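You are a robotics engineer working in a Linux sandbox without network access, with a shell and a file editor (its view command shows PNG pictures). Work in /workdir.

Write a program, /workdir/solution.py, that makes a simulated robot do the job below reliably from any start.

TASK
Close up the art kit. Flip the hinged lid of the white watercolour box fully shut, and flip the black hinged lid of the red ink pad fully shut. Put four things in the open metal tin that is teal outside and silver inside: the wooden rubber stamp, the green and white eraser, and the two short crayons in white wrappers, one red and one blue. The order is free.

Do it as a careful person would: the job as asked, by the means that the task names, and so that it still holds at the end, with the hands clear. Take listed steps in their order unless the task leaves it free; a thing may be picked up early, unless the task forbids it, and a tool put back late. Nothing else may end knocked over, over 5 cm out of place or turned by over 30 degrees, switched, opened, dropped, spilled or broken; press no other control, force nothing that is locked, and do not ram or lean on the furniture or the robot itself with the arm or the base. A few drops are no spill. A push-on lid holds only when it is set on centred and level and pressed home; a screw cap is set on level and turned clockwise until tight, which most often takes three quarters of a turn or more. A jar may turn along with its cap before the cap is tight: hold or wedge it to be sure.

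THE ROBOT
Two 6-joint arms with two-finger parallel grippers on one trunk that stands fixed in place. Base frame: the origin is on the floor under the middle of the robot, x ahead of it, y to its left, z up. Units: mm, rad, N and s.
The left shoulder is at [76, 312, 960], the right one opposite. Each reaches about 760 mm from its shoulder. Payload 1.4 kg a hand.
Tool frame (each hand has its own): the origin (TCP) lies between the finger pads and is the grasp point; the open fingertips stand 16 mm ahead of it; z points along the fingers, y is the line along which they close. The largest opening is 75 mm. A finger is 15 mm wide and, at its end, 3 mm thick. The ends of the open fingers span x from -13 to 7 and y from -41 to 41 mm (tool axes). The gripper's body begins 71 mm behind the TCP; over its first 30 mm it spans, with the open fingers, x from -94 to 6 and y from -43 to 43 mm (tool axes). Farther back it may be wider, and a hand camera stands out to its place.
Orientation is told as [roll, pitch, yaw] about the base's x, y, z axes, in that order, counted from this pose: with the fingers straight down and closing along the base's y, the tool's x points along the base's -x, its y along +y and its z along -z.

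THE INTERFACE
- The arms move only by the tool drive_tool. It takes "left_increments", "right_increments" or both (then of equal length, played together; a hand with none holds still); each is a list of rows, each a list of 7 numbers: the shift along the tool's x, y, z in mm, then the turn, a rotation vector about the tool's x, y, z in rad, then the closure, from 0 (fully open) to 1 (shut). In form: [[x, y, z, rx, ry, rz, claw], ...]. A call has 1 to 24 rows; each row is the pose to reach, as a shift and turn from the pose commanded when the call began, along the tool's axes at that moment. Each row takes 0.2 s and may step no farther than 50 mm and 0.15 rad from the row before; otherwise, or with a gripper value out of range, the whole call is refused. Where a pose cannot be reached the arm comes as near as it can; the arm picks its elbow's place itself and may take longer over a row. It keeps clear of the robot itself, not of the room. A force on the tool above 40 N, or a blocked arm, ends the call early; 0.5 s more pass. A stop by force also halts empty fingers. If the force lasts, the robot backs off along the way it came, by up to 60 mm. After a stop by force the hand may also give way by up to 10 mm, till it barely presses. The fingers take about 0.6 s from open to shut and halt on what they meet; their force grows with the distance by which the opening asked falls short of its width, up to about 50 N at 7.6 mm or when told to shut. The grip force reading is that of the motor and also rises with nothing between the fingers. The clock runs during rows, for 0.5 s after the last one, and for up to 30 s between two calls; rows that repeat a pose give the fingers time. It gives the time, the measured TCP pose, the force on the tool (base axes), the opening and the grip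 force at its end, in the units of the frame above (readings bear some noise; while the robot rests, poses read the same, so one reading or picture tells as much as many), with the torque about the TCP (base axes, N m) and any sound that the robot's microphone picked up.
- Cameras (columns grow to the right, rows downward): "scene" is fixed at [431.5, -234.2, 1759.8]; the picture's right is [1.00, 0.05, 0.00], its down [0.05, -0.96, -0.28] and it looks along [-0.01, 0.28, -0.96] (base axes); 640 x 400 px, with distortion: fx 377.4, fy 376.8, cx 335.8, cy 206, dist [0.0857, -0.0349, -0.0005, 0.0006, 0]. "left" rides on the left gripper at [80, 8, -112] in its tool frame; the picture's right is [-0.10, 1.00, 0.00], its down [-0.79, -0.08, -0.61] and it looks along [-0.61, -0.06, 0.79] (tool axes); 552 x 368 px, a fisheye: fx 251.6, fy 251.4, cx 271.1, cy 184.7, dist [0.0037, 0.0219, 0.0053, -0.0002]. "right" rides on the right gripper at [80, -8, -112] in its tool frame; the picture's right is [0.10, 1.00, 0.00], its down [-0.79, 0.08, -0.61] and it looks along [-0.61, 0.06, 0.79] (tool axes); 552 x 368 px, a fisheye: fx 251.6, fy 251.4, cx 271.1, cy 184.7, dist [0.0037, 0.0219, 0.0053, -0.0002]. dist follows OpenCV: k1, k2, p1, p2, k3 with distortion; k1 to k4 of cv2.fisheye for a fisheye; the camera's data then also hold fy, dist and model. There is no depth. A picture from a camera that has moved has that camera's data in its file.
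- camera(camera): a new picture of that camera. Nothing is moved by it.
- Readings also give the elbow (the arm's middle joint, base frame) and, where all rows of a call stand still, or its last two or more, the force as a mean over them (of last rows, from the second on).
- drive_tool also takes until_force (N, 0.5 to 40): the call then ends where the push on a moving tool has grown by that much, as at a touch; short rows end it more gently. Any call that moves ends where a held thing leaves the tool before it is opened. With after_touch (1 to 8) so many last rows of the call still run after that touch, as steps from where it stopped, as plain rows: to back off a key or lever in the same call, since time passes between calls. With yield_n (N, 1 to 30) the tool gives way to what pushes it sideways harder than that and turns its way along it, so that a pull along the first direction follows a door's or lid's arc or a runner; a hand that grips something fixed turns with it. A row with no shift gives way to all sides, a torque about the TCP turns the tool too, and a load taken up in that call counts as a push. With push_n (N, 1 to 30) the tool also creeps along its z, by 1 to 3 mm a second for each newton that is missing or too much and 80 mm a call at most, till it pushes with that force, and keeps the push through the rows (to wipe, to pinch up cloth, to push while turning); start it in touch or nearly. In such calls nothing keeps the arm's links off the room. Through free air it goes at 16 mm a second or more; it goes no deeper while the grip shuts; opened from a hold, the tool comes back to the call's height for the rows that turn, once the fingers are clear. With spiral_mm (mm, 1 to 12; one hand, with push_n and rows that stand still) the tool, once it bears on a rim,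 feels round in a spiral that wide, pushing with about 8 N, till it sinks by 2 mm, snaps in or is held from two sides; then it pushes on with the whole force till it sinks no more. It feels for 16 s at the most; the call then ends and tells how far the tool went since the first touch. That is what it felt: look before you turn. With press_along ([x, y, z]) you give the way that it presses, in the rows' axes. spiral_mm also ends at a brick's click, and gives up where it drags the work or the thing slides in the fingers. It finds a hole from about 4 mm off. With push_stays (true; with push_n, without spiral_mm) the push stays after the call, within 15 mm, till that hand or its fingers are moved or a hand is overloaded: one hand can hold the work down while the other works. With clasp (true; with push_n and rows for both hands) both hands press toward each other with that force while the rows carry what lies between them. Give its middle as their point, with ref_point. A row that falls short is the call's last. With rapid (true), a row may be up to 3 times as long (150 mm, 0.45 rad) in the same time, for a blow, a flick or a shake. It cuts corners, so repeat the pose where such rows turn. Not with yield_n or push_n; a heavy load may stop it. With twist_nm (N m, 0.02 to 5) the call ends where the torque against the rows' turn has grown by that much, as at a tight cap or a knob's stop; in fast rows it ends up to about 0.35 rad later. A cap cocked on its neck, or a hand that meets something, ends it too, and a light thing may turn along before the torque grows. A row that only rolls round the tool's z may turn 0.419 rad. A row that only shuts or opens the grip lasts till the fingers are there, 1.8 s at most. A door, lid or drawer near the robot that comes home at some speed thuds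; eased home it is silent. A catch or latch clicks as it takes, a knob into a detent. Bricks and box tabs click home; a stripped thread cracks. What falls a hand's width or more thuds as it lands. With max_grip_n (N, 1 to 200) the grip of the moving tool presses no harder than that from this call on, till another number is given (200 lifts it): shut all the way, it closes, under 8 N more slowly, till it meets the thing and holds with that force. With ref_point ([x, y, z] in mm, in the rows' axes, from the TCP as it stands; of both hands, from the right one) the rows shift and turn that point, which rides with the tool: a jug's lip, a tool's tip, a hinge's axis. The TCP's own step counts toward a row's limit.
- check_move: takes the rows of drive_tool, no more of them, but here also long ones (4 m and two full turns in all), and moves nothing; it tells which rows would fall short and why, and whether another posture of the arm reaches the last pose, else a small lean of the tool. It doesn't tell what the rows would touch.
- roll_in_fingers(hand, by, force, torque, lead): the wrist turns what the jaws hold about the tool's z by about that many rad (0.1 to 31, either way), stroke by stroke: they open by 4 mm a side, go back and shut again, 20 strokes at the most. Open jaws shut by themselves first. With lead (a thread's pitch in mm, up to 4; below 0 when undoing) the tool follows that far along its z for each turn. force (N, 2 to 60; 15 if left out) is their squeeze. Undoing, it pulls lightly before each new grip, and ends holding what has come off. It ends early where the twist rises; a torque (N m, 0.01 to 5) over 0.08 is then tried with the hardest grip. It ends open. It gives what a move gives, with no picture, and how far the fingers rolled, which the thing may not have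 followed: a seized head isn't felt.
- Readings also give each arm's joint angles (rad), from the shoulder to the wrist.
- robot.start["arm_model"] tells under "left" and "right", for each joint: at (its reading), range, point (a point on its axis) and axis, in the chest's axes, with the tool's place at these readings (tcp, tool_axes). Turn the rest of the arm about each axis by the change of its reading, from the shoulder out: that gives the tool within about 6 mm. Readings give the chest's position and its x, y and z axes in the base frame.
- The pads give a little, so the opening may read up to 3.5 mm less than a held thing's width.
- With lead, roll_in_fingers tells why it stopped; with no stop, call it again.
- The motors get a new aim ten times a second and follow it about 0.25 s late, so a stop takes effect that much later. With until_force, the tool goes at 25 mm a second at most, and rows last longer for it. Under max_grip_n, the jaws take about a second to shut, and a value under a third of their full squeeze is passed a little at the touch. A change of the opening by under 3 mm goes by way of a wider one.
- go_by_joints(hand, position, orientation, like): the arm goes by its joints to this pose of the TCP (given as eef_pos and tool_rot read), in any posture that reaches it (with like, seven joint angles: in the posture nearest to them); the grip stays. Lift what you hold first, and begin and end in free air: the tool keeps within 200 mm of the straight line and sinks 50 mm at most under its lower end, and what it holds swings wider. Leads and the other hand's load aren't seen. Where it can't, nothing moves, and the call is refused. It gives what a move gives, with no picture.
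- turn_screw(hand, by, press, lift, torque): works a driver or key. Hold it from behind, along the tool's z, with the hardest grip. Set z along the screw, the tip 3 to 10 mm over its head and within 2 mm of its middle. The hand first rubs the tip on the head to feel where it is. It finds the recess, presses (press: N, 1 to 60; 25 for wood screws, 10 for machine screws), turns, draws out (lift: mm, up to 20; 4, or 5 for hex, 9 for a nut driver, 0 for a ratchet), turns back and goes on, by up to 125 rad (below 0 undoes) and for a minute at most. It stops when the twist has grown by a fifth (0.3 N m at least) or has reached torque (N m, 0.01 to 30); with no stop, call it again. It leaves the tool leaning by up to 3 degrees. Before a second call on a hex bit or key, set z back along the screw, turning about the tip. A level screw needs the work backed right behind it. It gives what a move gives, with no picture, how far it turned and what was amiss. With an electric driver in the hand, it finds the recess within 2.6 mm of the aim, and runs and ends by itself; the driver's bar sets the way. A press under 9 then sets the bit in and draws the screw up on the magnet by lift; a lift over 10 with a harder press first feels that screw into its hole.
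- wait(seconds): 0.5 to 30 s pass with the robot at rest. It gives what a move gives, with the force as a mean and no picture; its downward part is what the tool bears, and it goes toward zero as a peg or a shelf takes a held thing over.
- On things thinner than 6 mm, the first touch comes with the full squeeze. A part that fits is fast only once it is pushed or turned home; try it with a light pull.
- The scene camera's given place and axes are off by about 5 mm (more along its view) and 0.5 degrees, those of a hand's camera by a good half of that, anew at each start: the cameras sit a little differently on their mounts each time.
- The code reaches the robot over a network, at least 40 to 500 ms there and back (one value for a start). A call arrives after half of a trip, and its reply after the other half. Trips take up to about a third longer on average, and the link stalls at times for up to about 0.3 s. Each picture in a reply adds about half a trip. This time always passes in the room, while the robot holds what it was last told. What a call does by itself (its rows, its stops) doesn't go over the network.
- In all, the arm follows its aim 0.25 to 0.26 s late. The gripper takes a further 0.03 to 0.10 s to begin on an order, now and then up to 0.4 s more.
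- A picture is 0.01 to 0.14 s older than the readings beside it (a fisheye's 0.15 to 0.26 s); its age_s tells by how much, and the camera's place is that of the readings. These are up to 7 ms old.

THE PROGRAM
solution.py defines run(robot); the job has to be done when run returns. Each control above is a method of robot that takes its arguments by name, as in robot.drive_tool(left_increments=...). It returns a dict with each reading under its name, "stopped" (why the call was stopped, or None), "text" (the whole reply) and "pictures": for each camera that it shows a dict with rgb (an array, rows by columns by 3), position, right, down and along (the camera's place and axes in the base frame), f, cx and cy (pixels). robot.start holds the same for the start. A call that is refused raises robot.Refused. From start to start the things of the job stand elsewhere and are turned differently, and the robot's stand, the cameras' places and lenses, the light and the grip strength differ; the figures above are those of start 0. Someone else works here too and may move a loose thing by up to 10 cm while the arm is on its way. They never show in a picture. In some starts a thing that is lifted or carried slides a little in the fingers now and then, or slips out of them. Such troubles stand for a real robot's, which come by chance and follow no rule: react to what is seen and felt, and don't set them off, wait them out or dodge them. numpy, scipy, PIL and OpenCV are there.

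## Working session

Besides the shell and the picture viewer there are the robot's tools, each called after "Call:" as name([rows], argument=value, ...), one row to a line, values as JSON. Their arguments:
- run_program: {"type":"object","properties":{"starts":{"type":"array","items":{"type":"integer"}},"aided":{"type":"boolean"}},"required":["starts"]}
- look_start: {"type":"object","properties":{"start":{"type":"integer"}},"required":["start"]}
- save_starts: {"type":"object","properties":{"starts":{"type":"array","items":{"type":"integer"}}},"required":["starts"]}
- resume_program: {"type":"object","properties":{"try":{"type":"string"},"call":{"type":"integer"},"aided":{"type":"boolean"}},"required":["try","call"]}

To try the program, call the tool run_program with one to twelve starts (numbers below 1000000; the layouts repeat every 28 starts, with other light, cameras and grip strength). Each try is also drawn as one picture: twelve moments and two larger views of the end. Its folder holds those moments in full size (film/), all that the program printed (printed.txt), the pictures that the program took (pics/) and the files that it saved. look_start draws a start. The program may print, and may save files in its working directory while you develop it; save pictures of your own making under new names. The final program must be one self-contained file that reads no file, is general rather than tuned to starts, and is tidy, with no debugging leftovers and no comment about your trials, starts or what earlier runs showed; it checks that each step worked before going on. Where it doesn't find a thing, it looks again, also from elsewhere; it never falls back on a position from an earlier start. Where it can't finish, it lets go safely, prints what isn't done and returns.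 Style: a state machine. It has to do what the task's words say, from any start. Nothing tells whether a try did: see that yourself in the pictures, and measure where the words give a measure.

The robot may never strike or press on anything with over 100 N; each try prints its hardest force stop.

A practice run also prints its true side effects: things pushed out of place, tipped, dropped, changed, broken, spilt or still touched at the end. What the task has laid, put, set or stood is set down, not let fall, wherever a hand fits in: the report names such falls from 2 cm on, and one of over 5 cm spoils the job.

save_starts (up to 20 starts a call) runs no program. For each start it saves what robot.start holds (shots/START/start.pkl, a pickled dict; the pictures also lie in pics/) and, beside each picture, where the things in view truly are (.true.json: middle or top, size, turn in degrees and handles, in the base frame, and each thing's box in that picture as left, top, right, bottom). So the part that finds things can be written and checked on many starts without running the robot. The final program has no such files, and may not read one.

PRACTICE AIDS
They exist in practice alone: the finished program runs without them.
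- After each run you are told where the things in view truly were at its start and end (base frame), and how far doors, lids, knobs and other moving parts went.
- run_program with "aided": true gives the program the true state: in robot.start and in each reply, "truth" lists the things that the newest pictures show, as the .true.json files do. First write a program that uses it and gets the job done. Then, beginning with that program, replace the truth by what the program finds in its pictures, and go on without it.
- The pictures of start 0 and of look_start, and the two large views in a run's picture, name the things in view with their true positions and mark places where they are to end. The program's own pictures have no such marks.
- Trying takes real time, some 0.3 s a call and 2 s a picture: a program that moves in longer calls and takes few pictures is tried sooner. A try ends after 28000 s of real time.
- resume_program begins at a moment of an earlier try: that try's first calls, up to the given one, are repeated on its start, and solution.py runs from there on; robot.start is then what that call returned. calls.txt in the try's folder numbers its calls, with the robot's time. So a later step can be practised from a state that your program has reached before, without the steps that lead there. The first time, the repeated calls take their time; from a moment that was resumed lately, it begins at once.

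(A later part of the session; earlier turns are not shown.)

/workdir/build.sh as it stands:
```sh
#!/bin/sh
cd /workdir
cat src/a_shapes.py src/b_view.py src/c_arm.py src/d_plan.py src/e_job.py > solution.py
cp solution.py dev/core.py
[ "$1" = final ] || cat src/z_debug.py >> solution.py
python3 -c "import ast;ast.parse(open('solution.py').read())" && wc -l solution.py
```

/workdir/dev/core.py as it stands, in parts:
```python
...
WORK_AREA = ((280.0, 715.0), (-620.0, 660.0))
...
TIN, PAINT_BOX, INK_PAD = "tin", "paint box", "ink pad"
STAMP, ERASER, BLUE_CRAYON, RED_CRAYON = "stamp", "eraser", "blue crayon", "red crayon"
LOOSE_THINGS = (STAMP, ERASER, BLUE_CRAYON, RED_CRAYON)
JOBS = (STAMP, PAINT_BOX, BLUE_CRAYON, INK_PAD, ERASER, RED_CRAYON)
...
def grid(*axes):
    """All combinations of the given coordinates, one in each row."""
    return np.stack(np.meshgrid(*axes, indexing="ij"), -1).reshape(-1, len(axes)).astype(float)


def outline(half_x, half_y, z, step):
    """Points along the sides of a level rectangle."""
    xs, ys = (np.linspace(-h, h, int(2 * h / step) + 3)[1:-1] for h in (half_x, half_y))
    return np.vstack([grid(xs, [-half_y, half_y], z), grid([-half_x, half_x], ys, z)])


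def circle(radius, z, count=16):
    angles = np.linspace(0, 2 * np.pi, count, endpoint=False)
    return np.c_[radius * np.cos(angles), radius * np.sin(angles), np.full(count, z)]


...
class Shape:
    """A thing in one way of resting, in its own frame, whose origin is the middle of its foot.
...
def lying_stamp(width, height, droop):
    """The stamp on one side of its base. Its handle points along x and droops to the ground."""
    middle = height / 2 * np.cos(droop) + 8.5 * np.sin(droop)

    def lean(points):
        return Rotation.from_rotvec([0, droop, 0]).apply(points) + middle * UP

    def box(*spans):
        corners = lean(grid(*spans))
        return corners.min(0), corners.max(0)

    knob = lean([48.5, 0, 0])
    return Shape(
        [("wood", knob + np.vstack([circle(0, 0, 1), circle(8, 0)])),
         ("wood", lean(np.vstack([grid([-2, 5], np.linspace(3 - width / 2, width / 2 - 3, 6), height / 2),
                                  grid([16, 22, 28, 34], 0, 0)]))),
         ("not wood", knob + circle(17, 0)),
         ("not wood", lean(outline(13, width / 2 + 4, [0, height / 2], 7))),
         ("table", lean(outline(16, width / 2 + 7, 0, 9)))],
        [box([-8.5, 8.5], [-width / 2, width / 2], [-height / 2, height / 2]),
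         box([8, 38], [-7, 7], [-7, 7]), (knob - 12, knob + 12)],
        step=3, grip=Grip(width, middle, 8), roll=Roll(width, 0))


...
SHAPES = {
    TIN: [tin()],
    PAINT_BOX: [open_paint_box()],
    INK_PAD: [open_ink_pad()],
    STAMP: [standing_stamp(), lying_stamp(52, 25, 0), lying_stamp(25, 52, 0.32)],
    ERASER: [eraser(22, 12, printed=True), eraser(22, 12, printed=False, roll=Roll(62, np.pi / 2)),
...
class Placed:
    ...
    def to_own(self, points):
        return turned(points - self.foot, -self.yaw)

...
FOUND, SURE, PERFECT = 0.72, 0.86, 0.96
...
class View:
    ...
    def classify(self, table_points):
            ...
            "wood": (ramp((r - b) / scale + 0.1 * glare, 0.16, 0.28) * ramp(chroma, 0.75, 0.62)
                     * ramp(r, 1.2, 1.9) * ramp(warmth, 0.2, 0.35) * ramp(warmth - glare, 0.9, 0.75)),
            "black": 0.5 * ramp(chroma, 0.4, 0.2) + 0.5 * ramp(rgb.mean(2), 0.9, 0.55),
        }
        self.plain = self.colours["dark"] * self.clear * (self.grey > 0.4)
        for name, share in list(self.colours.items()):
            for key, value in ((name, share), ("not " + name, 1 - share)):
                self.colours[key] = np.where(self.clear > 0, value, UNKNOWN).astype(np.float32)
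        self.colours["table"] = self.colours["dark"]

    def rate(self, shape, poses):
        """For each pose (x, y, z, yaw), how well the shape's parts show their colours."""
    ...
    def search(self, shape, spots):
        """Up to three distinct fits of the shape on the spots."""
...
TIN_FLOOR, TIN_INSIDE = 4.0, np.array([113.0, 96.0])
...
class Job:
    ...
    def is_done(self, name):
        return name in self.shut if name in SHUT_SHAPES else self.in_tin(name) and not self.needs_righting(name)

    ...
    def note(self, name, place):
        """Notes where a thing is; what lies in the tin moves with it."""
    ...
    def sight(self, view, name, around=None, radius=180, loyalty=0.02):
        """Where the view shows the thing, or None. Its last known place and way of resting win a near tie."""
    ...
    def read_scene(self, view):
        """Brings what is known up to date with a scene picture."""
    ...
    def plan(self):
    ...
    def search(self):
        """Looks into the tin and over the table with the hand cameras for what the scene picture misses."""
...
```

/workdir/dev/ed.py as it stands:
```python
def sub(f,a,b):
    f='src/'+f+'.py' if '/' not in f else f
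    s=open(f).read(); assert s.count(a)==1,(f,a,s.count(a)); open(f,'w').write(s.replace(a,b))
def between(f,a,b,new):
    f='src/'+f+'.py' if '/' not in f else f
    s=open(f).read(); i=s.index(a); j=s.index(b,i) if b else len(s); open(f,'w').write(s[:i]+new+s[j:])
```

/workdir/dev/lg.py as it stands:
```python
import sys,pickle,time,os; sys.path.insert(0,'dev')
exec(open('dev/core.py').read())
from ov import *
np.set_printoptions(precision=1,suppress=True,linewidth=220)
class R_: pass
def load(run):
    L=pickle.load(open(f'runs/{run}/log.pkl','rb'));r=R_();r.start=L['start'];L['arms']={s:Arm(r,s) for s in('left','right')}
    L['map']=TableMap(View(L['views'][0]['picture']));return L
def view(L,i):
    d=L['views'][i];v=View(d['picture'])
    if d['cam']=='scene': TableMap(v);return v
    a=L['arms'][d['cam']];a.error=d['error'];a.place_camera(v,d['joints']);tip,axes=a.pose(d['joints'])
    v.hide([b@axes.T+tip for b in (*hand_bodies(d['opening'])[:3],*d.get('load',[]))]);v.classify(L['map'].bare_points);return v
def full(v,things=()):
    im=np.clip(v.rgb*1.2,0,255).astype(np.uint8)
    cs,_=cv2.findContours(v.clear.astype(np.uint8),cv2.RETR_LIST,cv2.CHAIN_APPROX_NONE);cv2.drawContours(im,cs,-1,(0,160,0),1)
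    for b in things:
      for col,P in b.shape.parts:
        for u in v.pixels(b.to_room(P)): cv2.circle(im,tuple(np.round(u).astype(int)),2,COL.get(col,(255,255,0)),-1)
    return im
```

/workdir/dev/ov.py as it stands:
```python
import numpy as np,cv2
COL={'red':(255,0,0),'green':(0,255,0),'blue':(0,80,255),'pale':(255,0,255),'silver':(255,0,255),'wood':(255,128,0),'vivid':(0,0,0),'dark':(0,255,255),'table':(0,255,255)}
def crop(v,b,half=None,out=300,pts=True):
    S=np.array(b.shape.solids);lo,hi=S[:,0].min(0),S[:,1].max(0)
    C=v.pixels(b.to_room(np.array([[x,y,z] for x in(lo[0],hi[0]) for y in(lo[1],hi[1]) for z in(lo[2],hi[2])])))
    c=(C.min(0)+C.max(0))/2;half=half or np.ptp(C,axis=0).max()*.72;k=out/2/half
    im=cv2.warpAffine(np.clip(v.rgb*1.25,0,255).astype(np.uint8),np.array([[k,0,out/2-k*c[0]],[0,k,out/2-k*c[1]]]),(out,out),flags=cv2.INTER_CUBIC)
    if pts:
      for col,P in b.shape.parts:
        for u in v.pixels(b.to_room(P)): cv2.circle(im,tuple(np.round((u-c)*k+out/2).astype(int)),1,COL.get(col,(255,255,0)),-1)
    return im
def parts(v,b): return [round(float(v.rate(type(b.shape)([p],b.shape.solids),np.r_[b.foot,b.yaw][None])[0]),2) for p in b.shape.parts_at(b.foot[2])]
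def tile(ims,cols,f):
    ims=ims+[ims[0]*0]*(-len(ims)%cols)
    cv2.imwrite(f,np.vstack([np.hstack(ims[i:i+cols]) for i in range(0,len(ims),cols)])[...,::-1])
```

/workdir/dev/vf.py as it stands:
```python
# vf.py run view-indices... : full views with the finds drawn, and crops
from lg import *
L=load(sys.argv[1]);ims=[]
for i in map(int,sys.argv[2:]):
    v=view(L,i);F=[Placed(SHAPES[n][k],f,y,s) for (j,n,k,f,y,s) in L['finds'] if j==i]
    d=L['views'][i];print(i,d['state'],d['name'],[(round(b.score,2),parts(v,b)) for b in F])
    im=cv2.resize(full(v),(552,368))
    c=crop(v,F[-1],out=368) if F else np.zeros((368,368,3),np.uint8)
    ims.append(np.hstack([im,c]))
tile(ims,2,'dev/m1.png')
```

View /workdir/dev/m1.png

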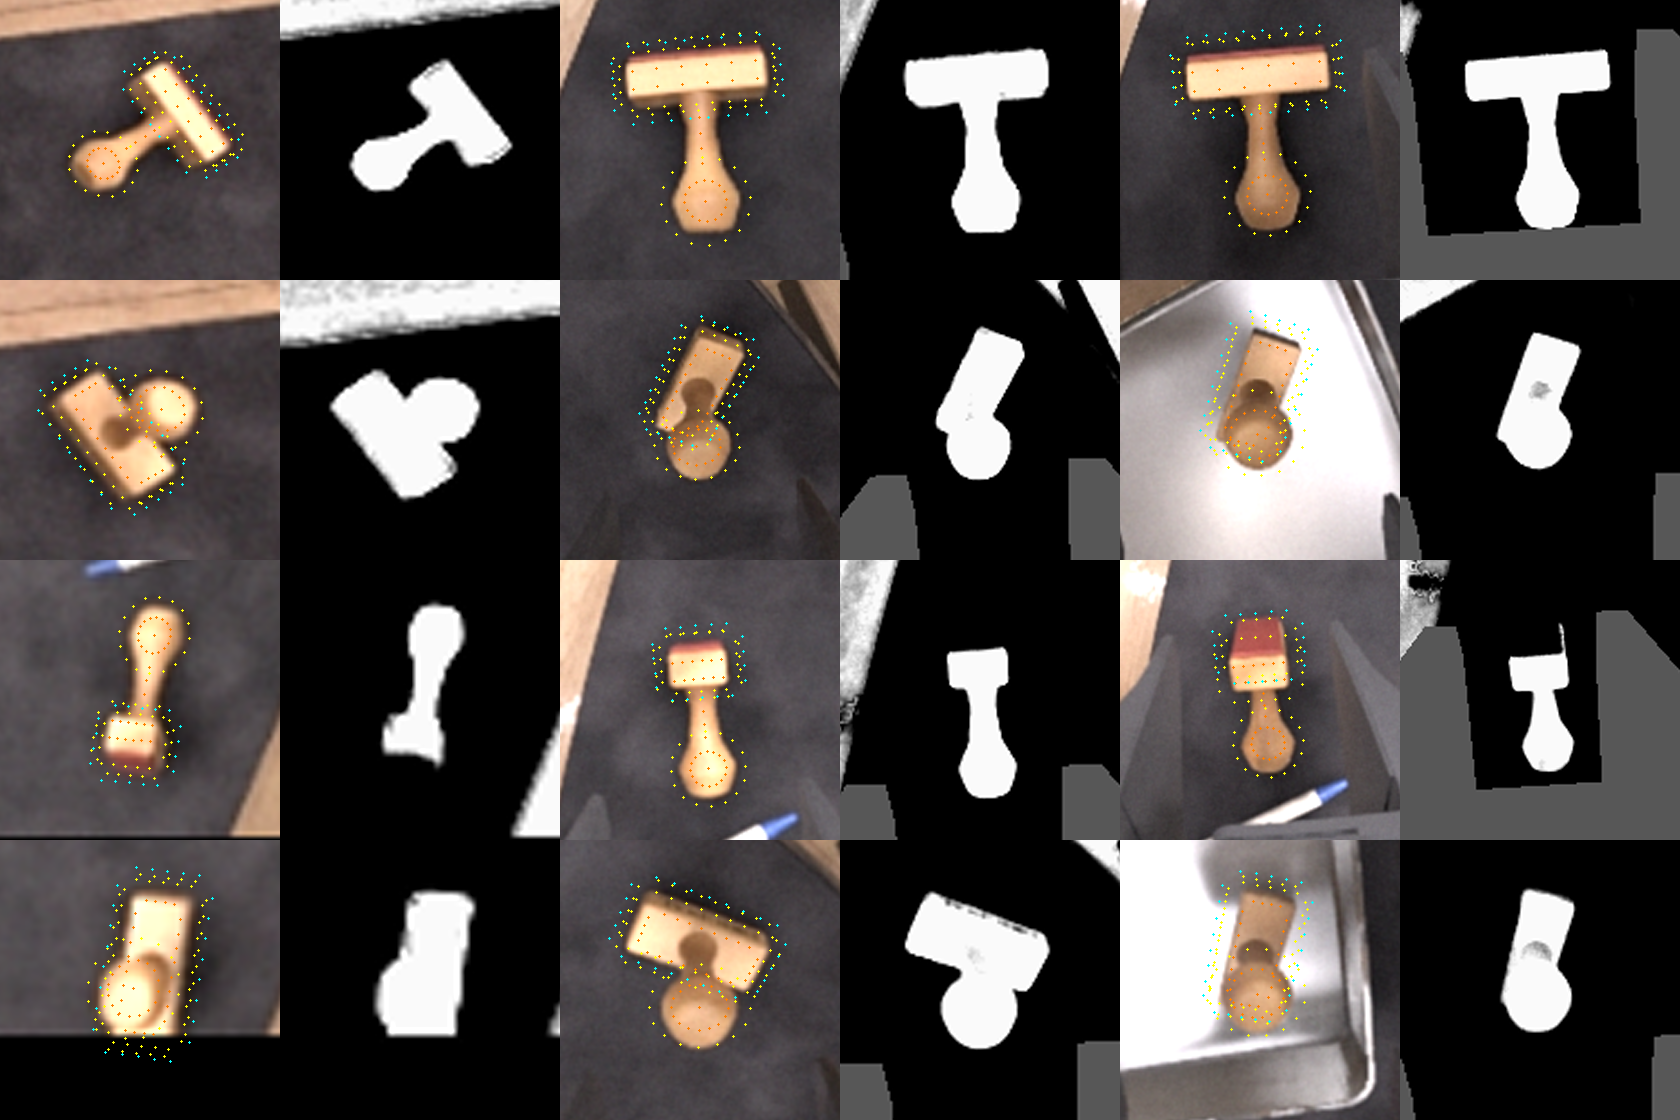

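```bash
cd /workdir && export OMP_NUM_THREADS=1 OPENBLAS_NUM_THREADS=1 && cat > dev/st1.py <<'E'
from lg import *
SH=SHAPES[STAMP]
def sc(v,c,r,z):
    o=[]
    for sh in SH:
        sp=grid(*[np.arange(*a,3) for a in WORK_AREA],z);sp=sp[np.linalg.norm(sp[:,:2]-c[:2],axis=1)<r]
        o.append(max([f.score for f in v.search(sh,sp)],default=0))
    return o
for run in sys.argv[1:]:
    L=load(run);o=[];last=None
    for (j,n,k,f,y,s) in L['finds']:
        if n!=STAMP: continue
        cam=L['views'][j]['cam'][0]
        if run.startswith('013'):
            if j not in(6,9,13,14,31,32,34,35,37,57,60,61,68,79,82): continue
            k='-'
        elif cam=='s' and last is not None and np.linalg.norm(last-f)<5: continue
        if cam=='s': last=f
        x=sc(view(L,j),f,100,f[2])
        o.append(f"v{j}{cam}{'T' if f[2]>751 else ''}[{k}] "+'/'.join(f'{100*a:.0f}' for a in x))
    print(run,' | '.join(o),flush=True)
E
cat > /tmp/e4.py <<'E'
import sys; sys.path.insert(0,'dev')
from ed import *
between('a_shapes','''    knob = lean([48.5, 0, 0])''','''        [box([-8.5''','''    knob = lean([48.5, 0, 0])
    across, upward = (np.linspace(3 - size / 2, size / 2 - 3, size // 10 + 1) for size in (width, height))
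    return Shape(
        [("wood", np.vstack([knob + circle(0, 0, 1), knob + circle(9, 0, 8), lean(grid([16, 22, 28, 34], 0, 0))])),
         ("wood", lean(grid([-2, 5], across, height / 2))),
         ("wood or red", lean(grid([-3, 6], across[[0, -1]], upward))),
         ("not wood", np.vstack([knob + circle(16, 0), lean(grid([14, 19, 24, 29], [-10, 10], 0))])),
         ("not wood", lean(outline(13, width / 2 + 4, [-height / 2, 0, height / 2], 7))),
         ("table", lean(outline(16, width / 2 + 7, 0, 9)))],
''')
sub('b_view','''        self.colours["table"] = self.colours["dark"]
''','''        self.colours["table"] = self.colours["dark"]
        self.colours["wood or red"] = np.maximum(self.colours["wood"], self.colours["red"])
''')
E
python3 /tmp/e4.py; ./build.sh; (python3 dev/st1.py 014_start2 015_start8 010_start3 > /tmp/pa.txt 2>&1 & python3 dev/st1.py 013_start1 010_start5 010_start7 010_start15 009_start0 > /tmp/pb.txt 2>&1; wait; cat /tmp/pa.txt /tmp/pb.txt)
```

```text
1395 solution.py
014_start2 v2r[0] 87/74/87 | v3l[0] 99/69/89 | v4l[0] 99/71/88 | v6s[0] 99/69/82 | v7l[0] 100/76/98 | v8l[0] 100/78/95 | v10s[0] 99/75/81 | v11l[0] 99/68/82 | v12l[0] 99/72/90 | v13s[1] 85/99/83 | v14l[1] 84/100/87 | v15l[1] 85/100/83 | v16s[0] 99/79/82 | v17l[0] 100/73/90 | v18l[0] 99/74/90 | v20lT[0] 100/73/84 | v21sT[0] 98/67/77
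015_start8 v2r[0] 99/81/94 | v3l[0] 99/83/80 | v4l[0] 99/84/83 | v6s[0] 99/66/83 | v7l[0] 100/66/86 | v8l[0] 100/77/83 | v9s[2] 82/70/96 | v10l[2] 81/73/100 | v11l[2] 82/74/99 | v12s[0] 98/63/82 | v13l[0] 99/86/84 | v14l[0] 99/85/85 | v16lT[0] 99/74/83 | v17sT[0] 96/57/74
010_start3 v2r[0] 99/95/87 | v3l[0] 99/73/91 | v4l[0] 100/74/89 | v6lT[0] 100/68/85 | v7sT[0] 98/62/81
013_start1 v6s[-] 79/58/71 | v9r[-] 67/70/78 | v13r[-] 63/60/69 | v14r[-] 82/82/87 | v31l[-] 63/62/74 | v32l[-] 66/68/70 | v34s[-] 73/58/71 | v35l[-] 71/71/82 | v37l[-] 66/66/71 | v57s[-] 71/65/73 | v60l[-] 72/64/76 | v61l[-] 82/85/86 | v68l[-] 81/88/86 | v79l[-] 90/81/93 | v82l[-] 67/60/69
010_start5 v2r[0] 91/87/83 | v3l[0] 99/72/92 | v4l[0] 99/73/91 | v6lT[0] 99/79/86 | v7sT[0] 91/0/72
010_start7 v2r[0] 99/74/91 | v3l[0] 100/94/79 | v4l[0] 99/92/79 | v6lT[0] 99/72/85 | v7sT[0] 96/66/76
010_start15 v2r[0] 98/89/86 | v3l[0] 99/76/82 | v4l[0] 99/77/85 | v6lT[0] 99/73/80 | v7sT[0] 98/59/80
009_start0 v2r[0] 95/79/87 | v3l[0] 99/77/81 | v4l[0] 99/78/84 | v6lT[0] 98/70/85 | v7sT[0] 86/60/70 | v23sT[0] 87/60/71
```

```bash
cd /workdir && cat > /tmp/e5.py <<'E'
import sys; sys.path.insert(0,'dev')
from ed import *
between('e_job','    def read_scene','    def plan(self)','''    def read_scene(self, view):
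        """Brings what is known up to date with a scene picture. Things in the tin are hard to see from afar,
        so only a clear sight undoes a job, and what turns up in there is left for a hand camera to find."""
        for name in (TIN, *JOBS):
            place = self.sight(view, name)
            if place and name in self.doubted and np.linalg.norm(place.foot - self.doubted[name]) < 20:
                place = None
            if name != TIN and self.is_done(name):
                if place and place.score > SURE:
                    self.shut.discard(name)
                    self.note(name, place)
            elif place and not (name in LOOSE_THINGS and self.in_tin_at(place)):
                self.note(name, place)
            elif name not in self.pushed:
                self.known.pop(name, None)

''')
between('e_job','    def in_tin(self, name):','    def needs_righting','''    def in_tin_at(self, place):
        return TIN in self.known and bool(np.all(np.abs(self.known[TIN].to_own(place.foot)[:2]) < TIN_INSIDE))

    def in_tin(self, name):
        return name in self.known and self.in_tin_at(self.known[name])

''')
E
python3 /tmp/e5.py; ./build.sh
```

```text
1396 solution.py
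```

Call:
run_program(starts=[38,44,45,54,32,34], aided=true)

```text
start 38: the program ran to its end; ended at 306 s after 146 calls; force stops 0; side effects: none; picture: runs/016_start38/film.png
truly, at the start (base frame, mm): paint box lid middle [579.0, 320.0, 792.0], turned to 95.0 degrees (shut 0.0, open 180.0); ink pad lid middle [580.0, -208.0, 793.0], turned to 100.1 degrees (shut 0.0, open 180.0); rubber stamp middle [533.0, 204.0, 784.0], turned 171.0 degrees; tin top [510.0, 34.0, 754.0], turned -176.0 degrees; eraser middle [513.0, -160.0, 756.0], turned -46.0 degrees; crayon middle [420.0, 332.0, 754.0], turned -78.0 degrees; crayon middle [482.0, -101.0, 754.0], turned -175.0 degrees; pencil tin middle [510.0, 34.0, 778.0], turned -176.0 degrees; ink pad middle [580.0, -256.0, 756.0], turned 0.0 degrees; box of watercolours middle [536.0, 320.0, 756.0], turned -90.0 degrees; mulberry pencil middle [666.0, 78.0, 754.0], turned -91.0 degrees; tangerine pencil middle [676.0, -246.0, 754.0], turned -88.0 degrees
truly, at the end (base frame, mm): paint box lid middle [536.0, 320.0, 764.0], turned to -0.0 degrees (shut 0.0, open 180.0); ink pad lid middle [583.0, -259.0, 764.0], turned to -0.0 degrees (shut 0.0, open 180.0); rubber stamp middle [447.0, 76.0, 788.0], turned 114.0 degrees; tin top [510.0, 34.0, 754.0], turned -176.0 degrees; eraser middle [513.0, 22.0, 760.0], turned 49.0 degrees; crayon middle [451.0, 2.0, 758.0], turned -41.0 degrees; crayon middle [515.0, 98.0, 758.0], turned -176.0 degrees; box of watercolours middle [536.0, 320.0, 756.0], turned -90.0 degrees
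truly, parts that move: paint box lid turns from 0 (shut) to 180 (open) degrees: 95 at the start, -0 to 95 on the way, -0 at the end; ink pad lid turns from 0 (shut) to 180 (open) degrees: 100.1 at the start, -0 to 100.1 on the way, -0 at the end; swatch book cover turns from 0 (shut) to 185 (open) degrees: -0 at the start, -0 to -0 on the way, -0 at the end

start 44: the program ran to its end; ended at 277 s after 133 calls; force stops 0; side effects: none; picture: runs/016_start44/film.png
truly, at the start (base frame, mm): paint box lid middle [529.0, 270.0, 792.0], turned to 95.0 degrees (shut 0.0, open 180.0); ink pad lid middle [530.0, -258.0, 793.0], turned to 100.1 degrees (shut 0.0, open 180.0); rubber stamp middle [346.0, 208.0, 784.0], turned -87.0 degrees; tin top [470.0, 0.0, 754.0], turned -90.0 degrees; eraser middle [538.0, -190.0, 756.0], turned 74.0 degrees; crayon middle [345.0, 409.0, 754.0], turned 70.0 degrees; crayon middle [347.0, -132.0, 754.0], turned 83.0 degrees; pencil tin middle [470.0, 0.0, 778.0], turned -90.0 degrees; ink pad middle [530.0, -306.0, 756.0], turned 0.0 degrees; box of watercolours middle [486.0, 270.0, 756.0], turned -90.0 degrees; mulberry pencil middle [616.0, 28.0, 754.0], turned -91.0 degrees; tangerine pencil middle [626.0, -296.0, 754.0], turned -88.0 degrees
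truly, at the end (base frame, mm): paint box lid middle [487.0, 270.0, 764.0], turned to -0.0 degrees (shut 0.0, open 180.0); ink pad lid middle [532.0, -310.0, 764.0], turned to -0.0 degrees (shut 0.0, open 180.0); rubber stamp middle [427.0, 60.0, 788.0], turned -90.0 degrees; tin top [471.0, -1.0, 754.0], turned -90.0 degrees; eraser middle [502.0, -59.0, 760.0], turned 46.0 degrees; crayon middle [425.0, -32.0, 758.0], turned -45.0 degrees; crayon middle [483.0, -1.0, 758.0], turned 23.0 degrees; ink pad middle [532.0, -310.0, 756.0], turned 0.0 degrees
truly, parts that move: paint box lid turns from 0 (shut) to 180 (open) degrees: 95 at the start, -0 to 95 on the way, -0 at the end; ink pad lid turns from 0 (shut) to 180 (open) degrees: 100.1 at the start, -0 to 100.1 on the way, -0 at the end; swatch book cover turns from 0 (shut) to 185 (open) degrees: -0 at the start, -0 to -0 on the way, -0 at the end

start 45: the program ran to its end; ended at 826 s after 304 calls; force stops 0; side effects: none; picture: runs/016_start45/film.png
truly, at the start (base frame, mm): paint box lid middle [579.0, 270.0, 792.0], turned to 95.0 degrees (shut 0.0, open 180.0); ink pad lid middle [580.0, -258.0, 793.0], turned to 100.1 degrees (shut 0.0, open 180.0); rubber stamp middle [417.0, 204.0, 784.0], turned -43.0 degrees; tin top [520.0, 0.0, 754.0], turned -90.0 degrees; eraser middle [400.0, -207.0, 756.0], turned 57.0 degrees; crayon middle [408.0, 454.0, 754.0], turned -61.0 degrees; crayon middle [384.0, -66.0, 754.0], turned -81.0 degrees; pencil tin middle [520.0, 0.0, 778.0], turned -90.0 degrees; box of watercolours middle [536.0, 270.0, 756.0], turned -90.0 degrees
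truly, at the end (base frame, mm): paint box lid middle [537.0, 270.0, 764.0], turned to -0.0 degrees (shut 0.0, open 180.0); ink pad lid middle [581.0, -309.0, 764.0], turned to -0.0 degrees (shut 0.0, open 180.0); rubber stamp middle [475.0, 57.0, 788.0], turned -68.0 degrees; tin top [520.0, 0.0, 754.0], turned -90.0 degrees; eraser middle [535.0, 0.0, 760.0], turned 45.0 degrees; crayon middle [485.0, -32.0, 758.0], turned -45.0 degrees; crayon middle [166.0, 68.0, 50.0], turned 78.0 degrees
truly, parts that move: paint box lid turns from 0 (shut) to 180 (open) degrees: 95 at the start, -0 to 95 on the way, -0 at the end; ink pad lid turns from 0 (shut) to 180 (open) degrees: 100.1 at the start, -0 to 100.1 on the way, -0 at the end; binder clip's jaw turns from 0 (shut) to 40 (open) degrees: -0 at the start, -0 to -0 on the way, -0 at the end; swatch book cover turns from 0 (shut) to 185 (open) degrees: -0 at the start, -0 to -0 on the way, -0 at the end

start 54: the program ran to its end; ended at 296 s after 130 calls; force stops 0; side effects: none; picture: runs/016_start54/film.png
truly, at the start (base frame, mm): paint box lid middle [579.0, 220.0, 792.0], turned to 95.0 degrees (shut 0.0, open 180.0); ink pad lid middle [580.0, -308.0, 793.0], turned to 100.1 degrees (shut 0.0, open 180.0); rubber stamp middle [403.0, 91.0, 784.0], turned -126.0 degrees; tin top [503.0, -74.0, 754.0], turned 94.0 degrees; eraser middle [457.0, -325.0, 756.0], turned 3.0 degrees; crayon middle [454.0, 200.0, 754.0], turned 123.0 degrees; crayon middle [440.0, -233.0, 754.0], turned -162.0 degrees; pencil tin middle [503.0, -74.0, 778.0], turned 94.0 degrees; ink pad middle [580.0, -356.0, 756.0], turned 0.0 degrees; box of watercolours middle [536.0, 220.0, 756.0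], turned -90.0 degrees; tangerine pencil middle [676.0, -346.0, 754.0], turned -88.0 degrees; mulberry pencil middle [666.0, -22.0, 754.0], turned -91.0 degrees; magenta pencil middle [702.0, -338.0, 754.0], turned -91.0 degrees; fuchsia pencil middle [686.0, -6.0, 754.0], turned -89.0 degrees
truly, at the end (base frame, mm): paint box lid middle [536.0, 220.0, 764.0], turned to -0.0 degrees (shut 0.0, open 180.0); ink pad lid middle [581.0, -359.0, 764.0], turned to -0.0 degrees (shut 0.0, open 180.0); rubber stamp middle [458.0, -15.0, 788.0], turned -131.0 degrees; tin top [504.0, -73.0, 754.0], turned 94.0 degrees; eraser middle [533.0, -71.0, 760.0], turned 26.0 degrees; crayon middle [470.0, -83.0, 758.0], turned 138.0 degrees; crayon middle [467.0, -131.0, 758.0], turned -42.0 degrees
truly, parts that move: paint box lid turns from 0 (shut) to 180 (open) degrees: 95 at the start, -0 to 95 on the way, -0 at the end; ink pad lid turns from 0 (shut) to 180 (open) degrees: 100.1 at the start, -0 to 100.1 on the way, -0 at the end; swatch book cover turns from 0 (shut) to 185 (open) degrees: -0 at the start, -0 to -0 on the way, -0 at the end

start 32: the program ran to its end; ended at 256 s after 123 calls; force stops 0; side effects: none; picture: runs/016_start32/film.png
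truly, at the start (base frame, mm): paint box lid middle [529.0, 220.0, 792.0], turned to 95.0 degrees (shut 0.0, open 180.0); ink pad lid middle [530.0, -308.0, 793.0], turned to 100.1 degrees (shut 0.0, open 180.0); rubber stamp middle [360.0, 140.0, 784.0], turned -94.0 degrees; tin top [470.0, -22.0, 754.0], turned -175.0 degrees; eraser middle [367.0, -380.0, 756.0], turned 28.0 degrees; crayon middle [357.0, 244.0, 754.0], turned -167.0 degrees; crayon middle [475.0, -221.0, 754.0], turned 100.0 degrees; pencil tin middle [470.0, -22.0, 778.0], turned -175.0 degrees; box of watercolours middle [486.0, 220.0, 756.0], turned -90.0 degrees; ink pad middle [530.0, -356.0, 756.0], turned 0.0 degrees; mulberry pencil middle [616.0, -22.0, 754.0], turned -91.0 degrees; fuchsia pencil middle [636.0, -6.0, 754.0], turned -89.0 degrees; tangerine pencil middle [626.0, -346.0, 754.0], turned -88.0 degrees; carmine pencil middle [657.0, -20.0, 754.0], turned -92.0 degrees
truly, at the end (base frame, mm): paint box lid middle [486.0, 220.0, 764.0], turned to -0.0 degrees (shut 0.0, open 180.0); ink pad lid middle [531.0, -359.0, 764.0], turned to -0.0 degrees (shut 0.0, open 180.0); rubber stamp middle [408.0, 14.0, 788.0], turned -107.0 degrees; tin top [470.0, -22.0, 754.0], turned -175.0 degrees; eraser middle [417.0, -74.0, 760.0], turned 5.0 degrees; crayon middle [474.0, 27.0, 758.0], turned 140.0 degrees; crayon middle [488.0, -69.0, 758.0], turned -129.0 degrees; ink pad middle [531.0, -359.0, 756.0], turned 0.0 degrees
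truly, parts that move: paint box lid turns from 0 (shut) to 180 (open) degrees: 95 at the start, -0 to 95 on the way, -0 at the end; ink pad lid turns from 0 (shut) to 180 (open) degrees: 100.1 at the start, -0 to 100.1 on the way, -0 at the end; swatch book cover turns from 0 (shut) to 185 (open) degrees: -0 at the start, -0 to -0 on the way, -0 at the end

start 34: the program ran to its end; ended at 293 s after 128 calls; force stops 0; side effects: none; picture: runs/016_start34/film.png
truly, at the start (base frame, mm): paint box lid middle [529.0, 320.0, 792.0], turned to 95.0 degrees (shut 0.0, open 180.0); ink pad lid middle [530.0, -208.0, 793.0], turned to 100.1 degrees (shut 0.0, open 180.0); rubber stamp middle [335.0, 294.0, 784.0], turned 91.0 degrees; tin top [447.0, 79.0, 754.0], turned 87.0 degrees; eraser middle [518.0, -112.0, 756.0], turned 156.0 degrees; crayon middle [358.0, 391.0, 754.0], turned -168.0 degrees; crayon middle [344.0, -188.0, 754.0], turned 82.0 degrees; pencil tin middle [447.0, 79.0, 778.0], turned 87.0 degrees; box of watercolours middle [486.0, 320.0, 756.0], turned -90.0 degrees; ink pad middle [530.0, -256.0, 756.0], turned 0.0 degrees
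truly, at the end (base frame, mm): paint box lid middle [487.0, 320.0, 764.0], turned to -0.0 degrees (shut 0.0, open 180.0); ink pad lid middle [531.0, -260.0, 764.0], turned to -0.0 degrees (shut 0.0, open 180.0); rubber stamp middle [393.0, 142.0, 788.0], turned 87.0 degrees; tin top [447.0, 79.0, 754.0], turned 87.0 degrees; eraser middle [477.0, 12.0, 760.0], turned -138.0 degrees; crayon middle [398.0, 55.0, 758.0], turned 132.0 degrees; crayon middle [429.0, 76.0, 758.0], turned -26.0 degrees; box of watercolours middle [487.0, 320.0, 756.0], turned -90.0 degrees
truly, parts that move: paint box lid turns from 0 (shut) to 180 (open) degrees: 95 at the start, -0 to 95 on the way, -0 at the end; ink pad lid turns from 0 (shut) to 180 (open) degrees: 100.1 at the start, -0 to 100.1 on the way, -0 at the end; swatch book cover turns from 0 (shut) to 185 (open) degrees: -0 at the start, -0 to -0 on the way, -0 at the end
```

```bash
cd /workdir; python3 dev/sm.py 016
```

```text
== 016_start32

stamp@3: sta .99(4,-2) sta .96(4,-1) g[-10 0 -33.9] w21.4 T-3.6 sta .99(4,-3)
paint @27: pai .99(2,-3) {thud} T2.4
blue c@41: blu 1(8,-3) blu 1(8,-2) g[-10 0 13.1] T1.8 w7.0 T4.2 blu .99(7,-5)
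ink pa@64: ink .99(6,-4) fl.85 {thud} T-1.4 ink .78(117,318) fl.66
eraser@77: era 1(4,-3) era 1(4,-3) g[-10 0 27.6] T-0.3 w21.4 T-0.2 era 1(5,-4) ink .78(117,318) fl.66
red cr@100: red 1(6,-7) red 1(6,-7) g[-10 0 -80.] T-0.5 w6.7 T-0.7 red .88(6,-1) ink .78(117,319) fl.66 END t=256 cpu=63 {Both lids are shut and all four things are in the tin.} {}
== 016_start34

stamp@3: sta 1(5,-8) sta 1(5,-8) g[-10 0 1.4] w22.4 T-3.4 sta .99(6,-3)
paint @27: pai .99(2,-6) {thud} T-3.2
blue c@42: blu 1(8,-8) blu 1(8,-8) g[-10 0 11.9] T-1.7 w6.6 T-1.4 blu 1(8,-6)
ink pa@66: ink 1(6,-2) fl.85 {thud} T-0.4
eraser@79: era 1(5,-3) era 1(5,-2) g[-10 0 -23.8] T0.5 w21.3 T1.6 era 1(4,-4)
red cr@102: red 1(7,-3) red 1(6,-3) g[-10 0 81.9] T2.1 w6.6 T1.6 red 1(5,-5) END t=292 cpu=68 {Both lids are shut and all four things are in the tin.} {}
== 016_start38

stamp@3: sta .99(6,10) sta 1(6,10) g[-10 0 21.2] w21.4 T-3.9 sta 1(4,11)
paint @26: pai .99(5,9) {thud} T2.2
blue c@40: blu 1(7,9) blu 1(7,9) g[-10 0 -78.6] T3.2 w6.7 T2.4 blu .99(5,13)
ink pa@65: ink .99(2,13) fl.86 {thud} T-3.8 ink .79 fl.73
eraser@79: era 1(2,14) era 1(2,14) g[-20 0 -46.4] T-0.6 w21.4 T2.3 era 1(4,12) ink .79 fl.73
red cr@103: red .99(9,14) red .99(9,14) g[-20 15 4.8] T-0.1 w6.7 T-2.5 {v27 red crayon NOT FOUND 0.60} {red crayon: not seen in the tin} RECOVER@125 ink .79 fl.73 {v28 red crayon NOT FOUND 0.50} SEARCH@128 red .85(8,11) {v30 red crayon NOT FOUND 0.54} {v31 red crayon NOT FOUND 0.64} {v32 red crayon NOT FOUND 0.52} {v33 red crayon NOT FOUND 0.52} {v34 red crayon NOT FOUND 0.52} {v35 red crayon NOT FOUND 0.55} red .86(8,12) ink .79 fl.73 END t=306 cpu=68 {Both lids are shut and all four things are in the tin.} {}
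== 016_start44

stamp@3: sta .99(10,-2) sta .99(10,-2) g[-10 0 -28.1] w21.4 T-2.9 sta 1(9,-4)
paint @27: pai .99(8,-4) {thud} T2.2
blue c@41: blu 1(11,-4) blu 1(11,-4) g[-10 0 70.4] T3.7 w6.8 T3.7 blu 1(10,-2)
ink pa@66: ink .99(8,-5) fl.84 {thud} T-2.6 ink .75(118,317) fl.68
eraser@81: era 1(8,-5) era 1(8,-5) g[-10 0 73.6] T-0.7 w21.4 T-1.4 era 1(9,-4) ink .75(118,317) fl.67
red cr@107: red .99(10,-1) red .99(10,0) g[-30 0 82.2] T-0.7 w6.8 T-1.5 red 1(10,-4) ink .76(118,318) fl.67 END t=277 cpu=69 {Both lids are shut and all four things are in the tin.} {}
== 016_start45

stamp@3: sta .99(1,7) sta .99(1,8) g[-10 0 -11.7] w21.9 T-4.2 sta .99(3,10)
paint @28: pai .99(-2,9) {thud} T0.4
blue c@42: blu 1(-1,7) blu 1(0,8) g[-20 0 -60.5] T-2.8 w6.7 T-1.1 <mv2 sv6> blu 1(4,9)
ink pa@69: ink 1(6,9) fl.85 {thud} T-0.2 ink .75 fl.73
eraser@83: era 1(3,8) era 1(3,8) g[-20 0 58.2] T-0.0 w21.4 T1.1 era 1(2,9) ink .76 fl.73
red cr@108: UNCAL red 1(6,9) UNCAL red 1(7,9) g[-10 -15 99.] T-11.0 w33.6 {red crayon: the fingers shut to 34 mm} RECOVER@119 T-6.3 {thud} ink .75 fl.73 {v26 red crayon NOT FOUND 0.49} SEARCH@129 {v27 red crayon NOT FOUND 0.60} {v28 red crayon NOT FOUND 0.57} {v29 red crayon NOT FOUND 0.62} {v30 red crayon NOT FOUND 0.52} {v31 red crayon NOT FOUND 0.52} {v32 red crayon NOT FOUND 0.52} {v33 red crayon NOT FOUND 0.60} {v34 red crayon NOT FOUND 0.60} red .73(147,88) {v36 red crayon NOT FOUND 0.54} {v37 red crayon NOT FOUND 0.57} {v38 red crayon NOT FOUND 0.65} {v39 red crayon NOT FOUND 0.52} <mv1 sv6> {v40 red crayon NOT FOUND 0.52} {v41 red crayon NOT FOUND 0.64} {v42 red crayon NOT FOUND 0.61} {red crayon: not seen} RECOVER@163 ink .75 fl.73 {v43 red crayon NOT FOUND 0.49} SEARCH@164 red .74(149,90) {v45 red crayon NOT FOUND 0.54} {v46 red crayon NOT FOUND 0.55} {v47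 red crayon NOT FOUND 0.65} {v48 red crayon NOT FOUND 0.52} {v49 red crayon NOT FOUND 0.52} {v50 red crayon NOT FOUND 0.60} {v51 red crayon NOT FOUND 0.61} {v52 red crayon NOT FOUND 0.61} {v53 red crayon NOT FOUND 0.56} {v54 red crayon NOT FOUND 0.62} {v55 red crayon NOT FOUND 0.52} {v56 red crayon NOT FOUND 0.52} {v57 red crayon NOT FOUND 0.52} {v58 red crayon NOT FOUND 0.63} {v59 red crayon NOT FOUND 0.57} {red crayon: not seen} RECOVER@198 ink .75 fl.73 {v60 red crayon NOT FOUND 0.49} SEARCH@199 red .73(147,-30) {v62 red crayon NOT FOUND 0.58} {v63 red crayon NOT FOUND 0.60} {v64 red crayon NOT FOUND 0.52} {v65 red crayon NOT FOUND 0.52} {v66 red crayon NOT FOUND 0.52} {v67 red crayon NOT FOUND 0.63} {v68 red crayon NOT FOUND 0.59} red .73(149,107) {v70 red crayon NOT FOUND 0.57} {v71 red crayon NOT FOUND 0.58} {v72 red crayon NOT FOUND 0.64} {v73 red crayon NOT FOUND 0.52} {v74 red crayon NOT FOUND 0.52} {v75 red crayon NOT FOUND 0.58} {v76 red crayon NOT FOUND 0.61} {red crayon: not seen} RECOVER@233 ink .76 fl.73 {v77 red crayon NOT FOUND 0.49} SEARCH@234 red .73(147,92) {v79 red crayon NOT FOUND 0.55} {v80 red crayon NOT FOUND 0.55} {v81 red crayon NOT FOUND 0.65} {v82 red crayon NOT FOUND 0.52} {v83 red crayon NOT FOUND 0.52} {v84 red crayon NOT FOUND 0.60} {v85 red crayon NOT FOUND 0.61} {v86 red crayon NOT FOUND 0.60} {v87 red crayon NOT FOUND 0.57} {v88 red crayon NOT FOUND 0.61} {v89 red crayon NOT FOUND 0.52} {v90 red crayon NOT FOUND 0.52} {v91 red crayon NOT FOUND 0.52} {v92 red crayon NOT FOUND 0.62} {v93 red crayon NOT FOUND 0.59} {red crayon: not seen} RECOVER@268 ink .75 fl.73 {v94 red crayon NOT FOUND 0.49} SEARCH@269 red .73(151,-38) {v96 red crayon NOT FOUND 0.59} {v97 red crayon NOT FOUND 0.64} {v98 red crayon NOT FOUND 0.52} {v99 red crayon NOT FOUND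 0.52} {v100 red crayon NOT FOUND 0.51} {v101 red crayon NOT FOUND 0.63} {v102 red crayon NOT FOUND 0.57} red .72(147,89) {v104 red crayon NOT FOUND 0.56} {v105 red crayon NOT FOUND 0.56} {v106 red crayon NOT FOUND 0.63} {v107 red crayon NOT FOUND 0.52} {v108 red crayon NOT FOUND 0.52} {v109 red crayon NOT FOUND 0.60} {v110 red crayon NOT FOUND 0.61} {red crayon: not seen} RECOVER@303 ink .75 fl.73 {v111 red crayon NOT FOUND 0.49} END t=826 cpu=316 {Not done: the red crayon is not in the tin} {}
== 016_start54

stamp@3: sta .99(6,2) sta .96(6,3) g[-10 0 -36.4] w21.4 T-4.9 sta .99(5,3)
paint @28: pai .99(4,2) {thud} T-1.9
blue c@41: blu 1(8,-2) blu 1(8,-2) g[-20 0 -57.4] T0.6 w6.8 T-1.0 blu 1(9,1)
ink pa@67: ink .98(4,4) fl.85 {thud} T-3.1
eraser@82: era 1(3,5) era 1(3,6) g[-10 0 3.] T-1.0 w21.4 T1.1 era 1(5,2)
red cr@105: red 1(9,6) red 1(9,6) g[-20 8 17.8] T-0.5 w6.8 T-0.5 red .98(4,4) blu .82(6,2) END t=295 cpu=37 {Both lids are shut and all four things are in the tin.} {}
```

```bash
cd /workdir && export OMP_NUM_THREADS=1 OPENBLAS_NUM_THREADS=1 && grep -v "^ *$" runs/016_start45/printed.txt | awk '/^\[108\]/,/^\[129\]/' | cut -c1-220; python3 dev/vf.py 016_start45 23 24 25 26; cp dev/m1.png dev/m2.png;  python3 dev/vf.py 016_start38 27 28 29 36
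```

```text
[108] t=265 cpu=81 choose red crayon 
[108] t=265 cpu=83 view_thing red crayon 
  look#111 r tip [360.9 -83.  866.3] moved [0. 0. 0.] [ 0. -0. -0.] servo [-0.6 -1.6 -1.7] (15, 9.9, False) NOT CALIBRATED
    v24 red crayon/0 1.00 (best 1.00 stay 1.00) [389.9 -57.1 750. ] 279 true-diff [5.9 8.9] 0 tilt 0
  look#113 r tip [391.9 -56.3 810.5] moved [0. 0. 0.] [ 0.  0. -0.] servo [ 0.8  1.  -1.1] None NOT CALIBRATED
    v25 red crayon/0 1.00 (best 1.00 stay 1.00) [391.4 -57.  750. ] 279 true-diff [7.4 9. ] 0 tilt 0
[113] t=285 cpu=83 grip red crayon [-10. -15.  99.] [0.5 1.1 6.6] 36
  touch -11.0 short 6.0 xy [-0.7  1.4] F [-1.5, 0.5, 7.3]
  fingers 0 -> 33.6 19.2 N z 745.4
red crayon: the fingers shut to 34 mm
[119] t=299 cpu=83 recover red crayon 
  touch -6.3 short 4.7 xy [0.4 0.2] F [-0.6, -0.3, 6.7]
    heard: thud
  fingers 36 -> 35.9 0.1 N z 756.6
[125] t=308 cpu=83 survey red crayon 
    v26 ink pad/0 0.75 (best 0.75 stay 0.73) [692.    4.3 750. ] 94  flipped 0.73
    v26 red crayon NOT FOUND 0.49
[129] t=318 cpu=93 search red crayon 
23 survey eraser [(np.float64(0.98), [0.87, 1.0, 1.0, 1.0, 1.0, 1.0]), (np.float64(0.91), [0.94, 0.74, 0.97, 1.0]), (np.float64(0.76), [0.61, 0.99, 0.65, 0.82]), (np.float64(0.98), [1.0, 1.0, 0.95]), (np.float64(0.94), [0.91, 1.0, 0.83, 0.96, 0.99])]
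24 view_thing red crayon [(np.float64(1.0), [1.0, 1.0, 1.0, 1.0, 1.0])]
25 view_thing red crayon [(np.float64(1.0), [1.0, 1.0, 1.0, 0.98, 0.98])]
26 survey red crayon [(np.float64(0.98), [0.87, 1.0, 1.0, 1.0, 1.0, 1.0]), (np.float64(0.91), [0.95, 0.73, 0.97, 1.0]), (np.float64(0.75), [0.6, 0.99, 0.64, 0.82]), (np.float64(0.98), [1.0, 1.0, 0.95])]
27 check_tin red crayon []
28 survey red crayon [(np.float64(0.98), [0.82, 1.0, 1.0, 1.0, 1.0, 1.0]), (np.float64(0.98), [1.0, 0.93, 0.99, 1.0]), (np.float64(0.79), [0.63, 0.99, 0.76, 0.81]), (np.float64(0.99), [1.0, 1.0, 0.96])]
29 search red crayon [(np.float64(0.85), [0.74, 1.0, 0.71, 1.0])]
36 search red crayon [(np.float64(0.86), [1.0, 1.0, 0.55, 1.0])]
```

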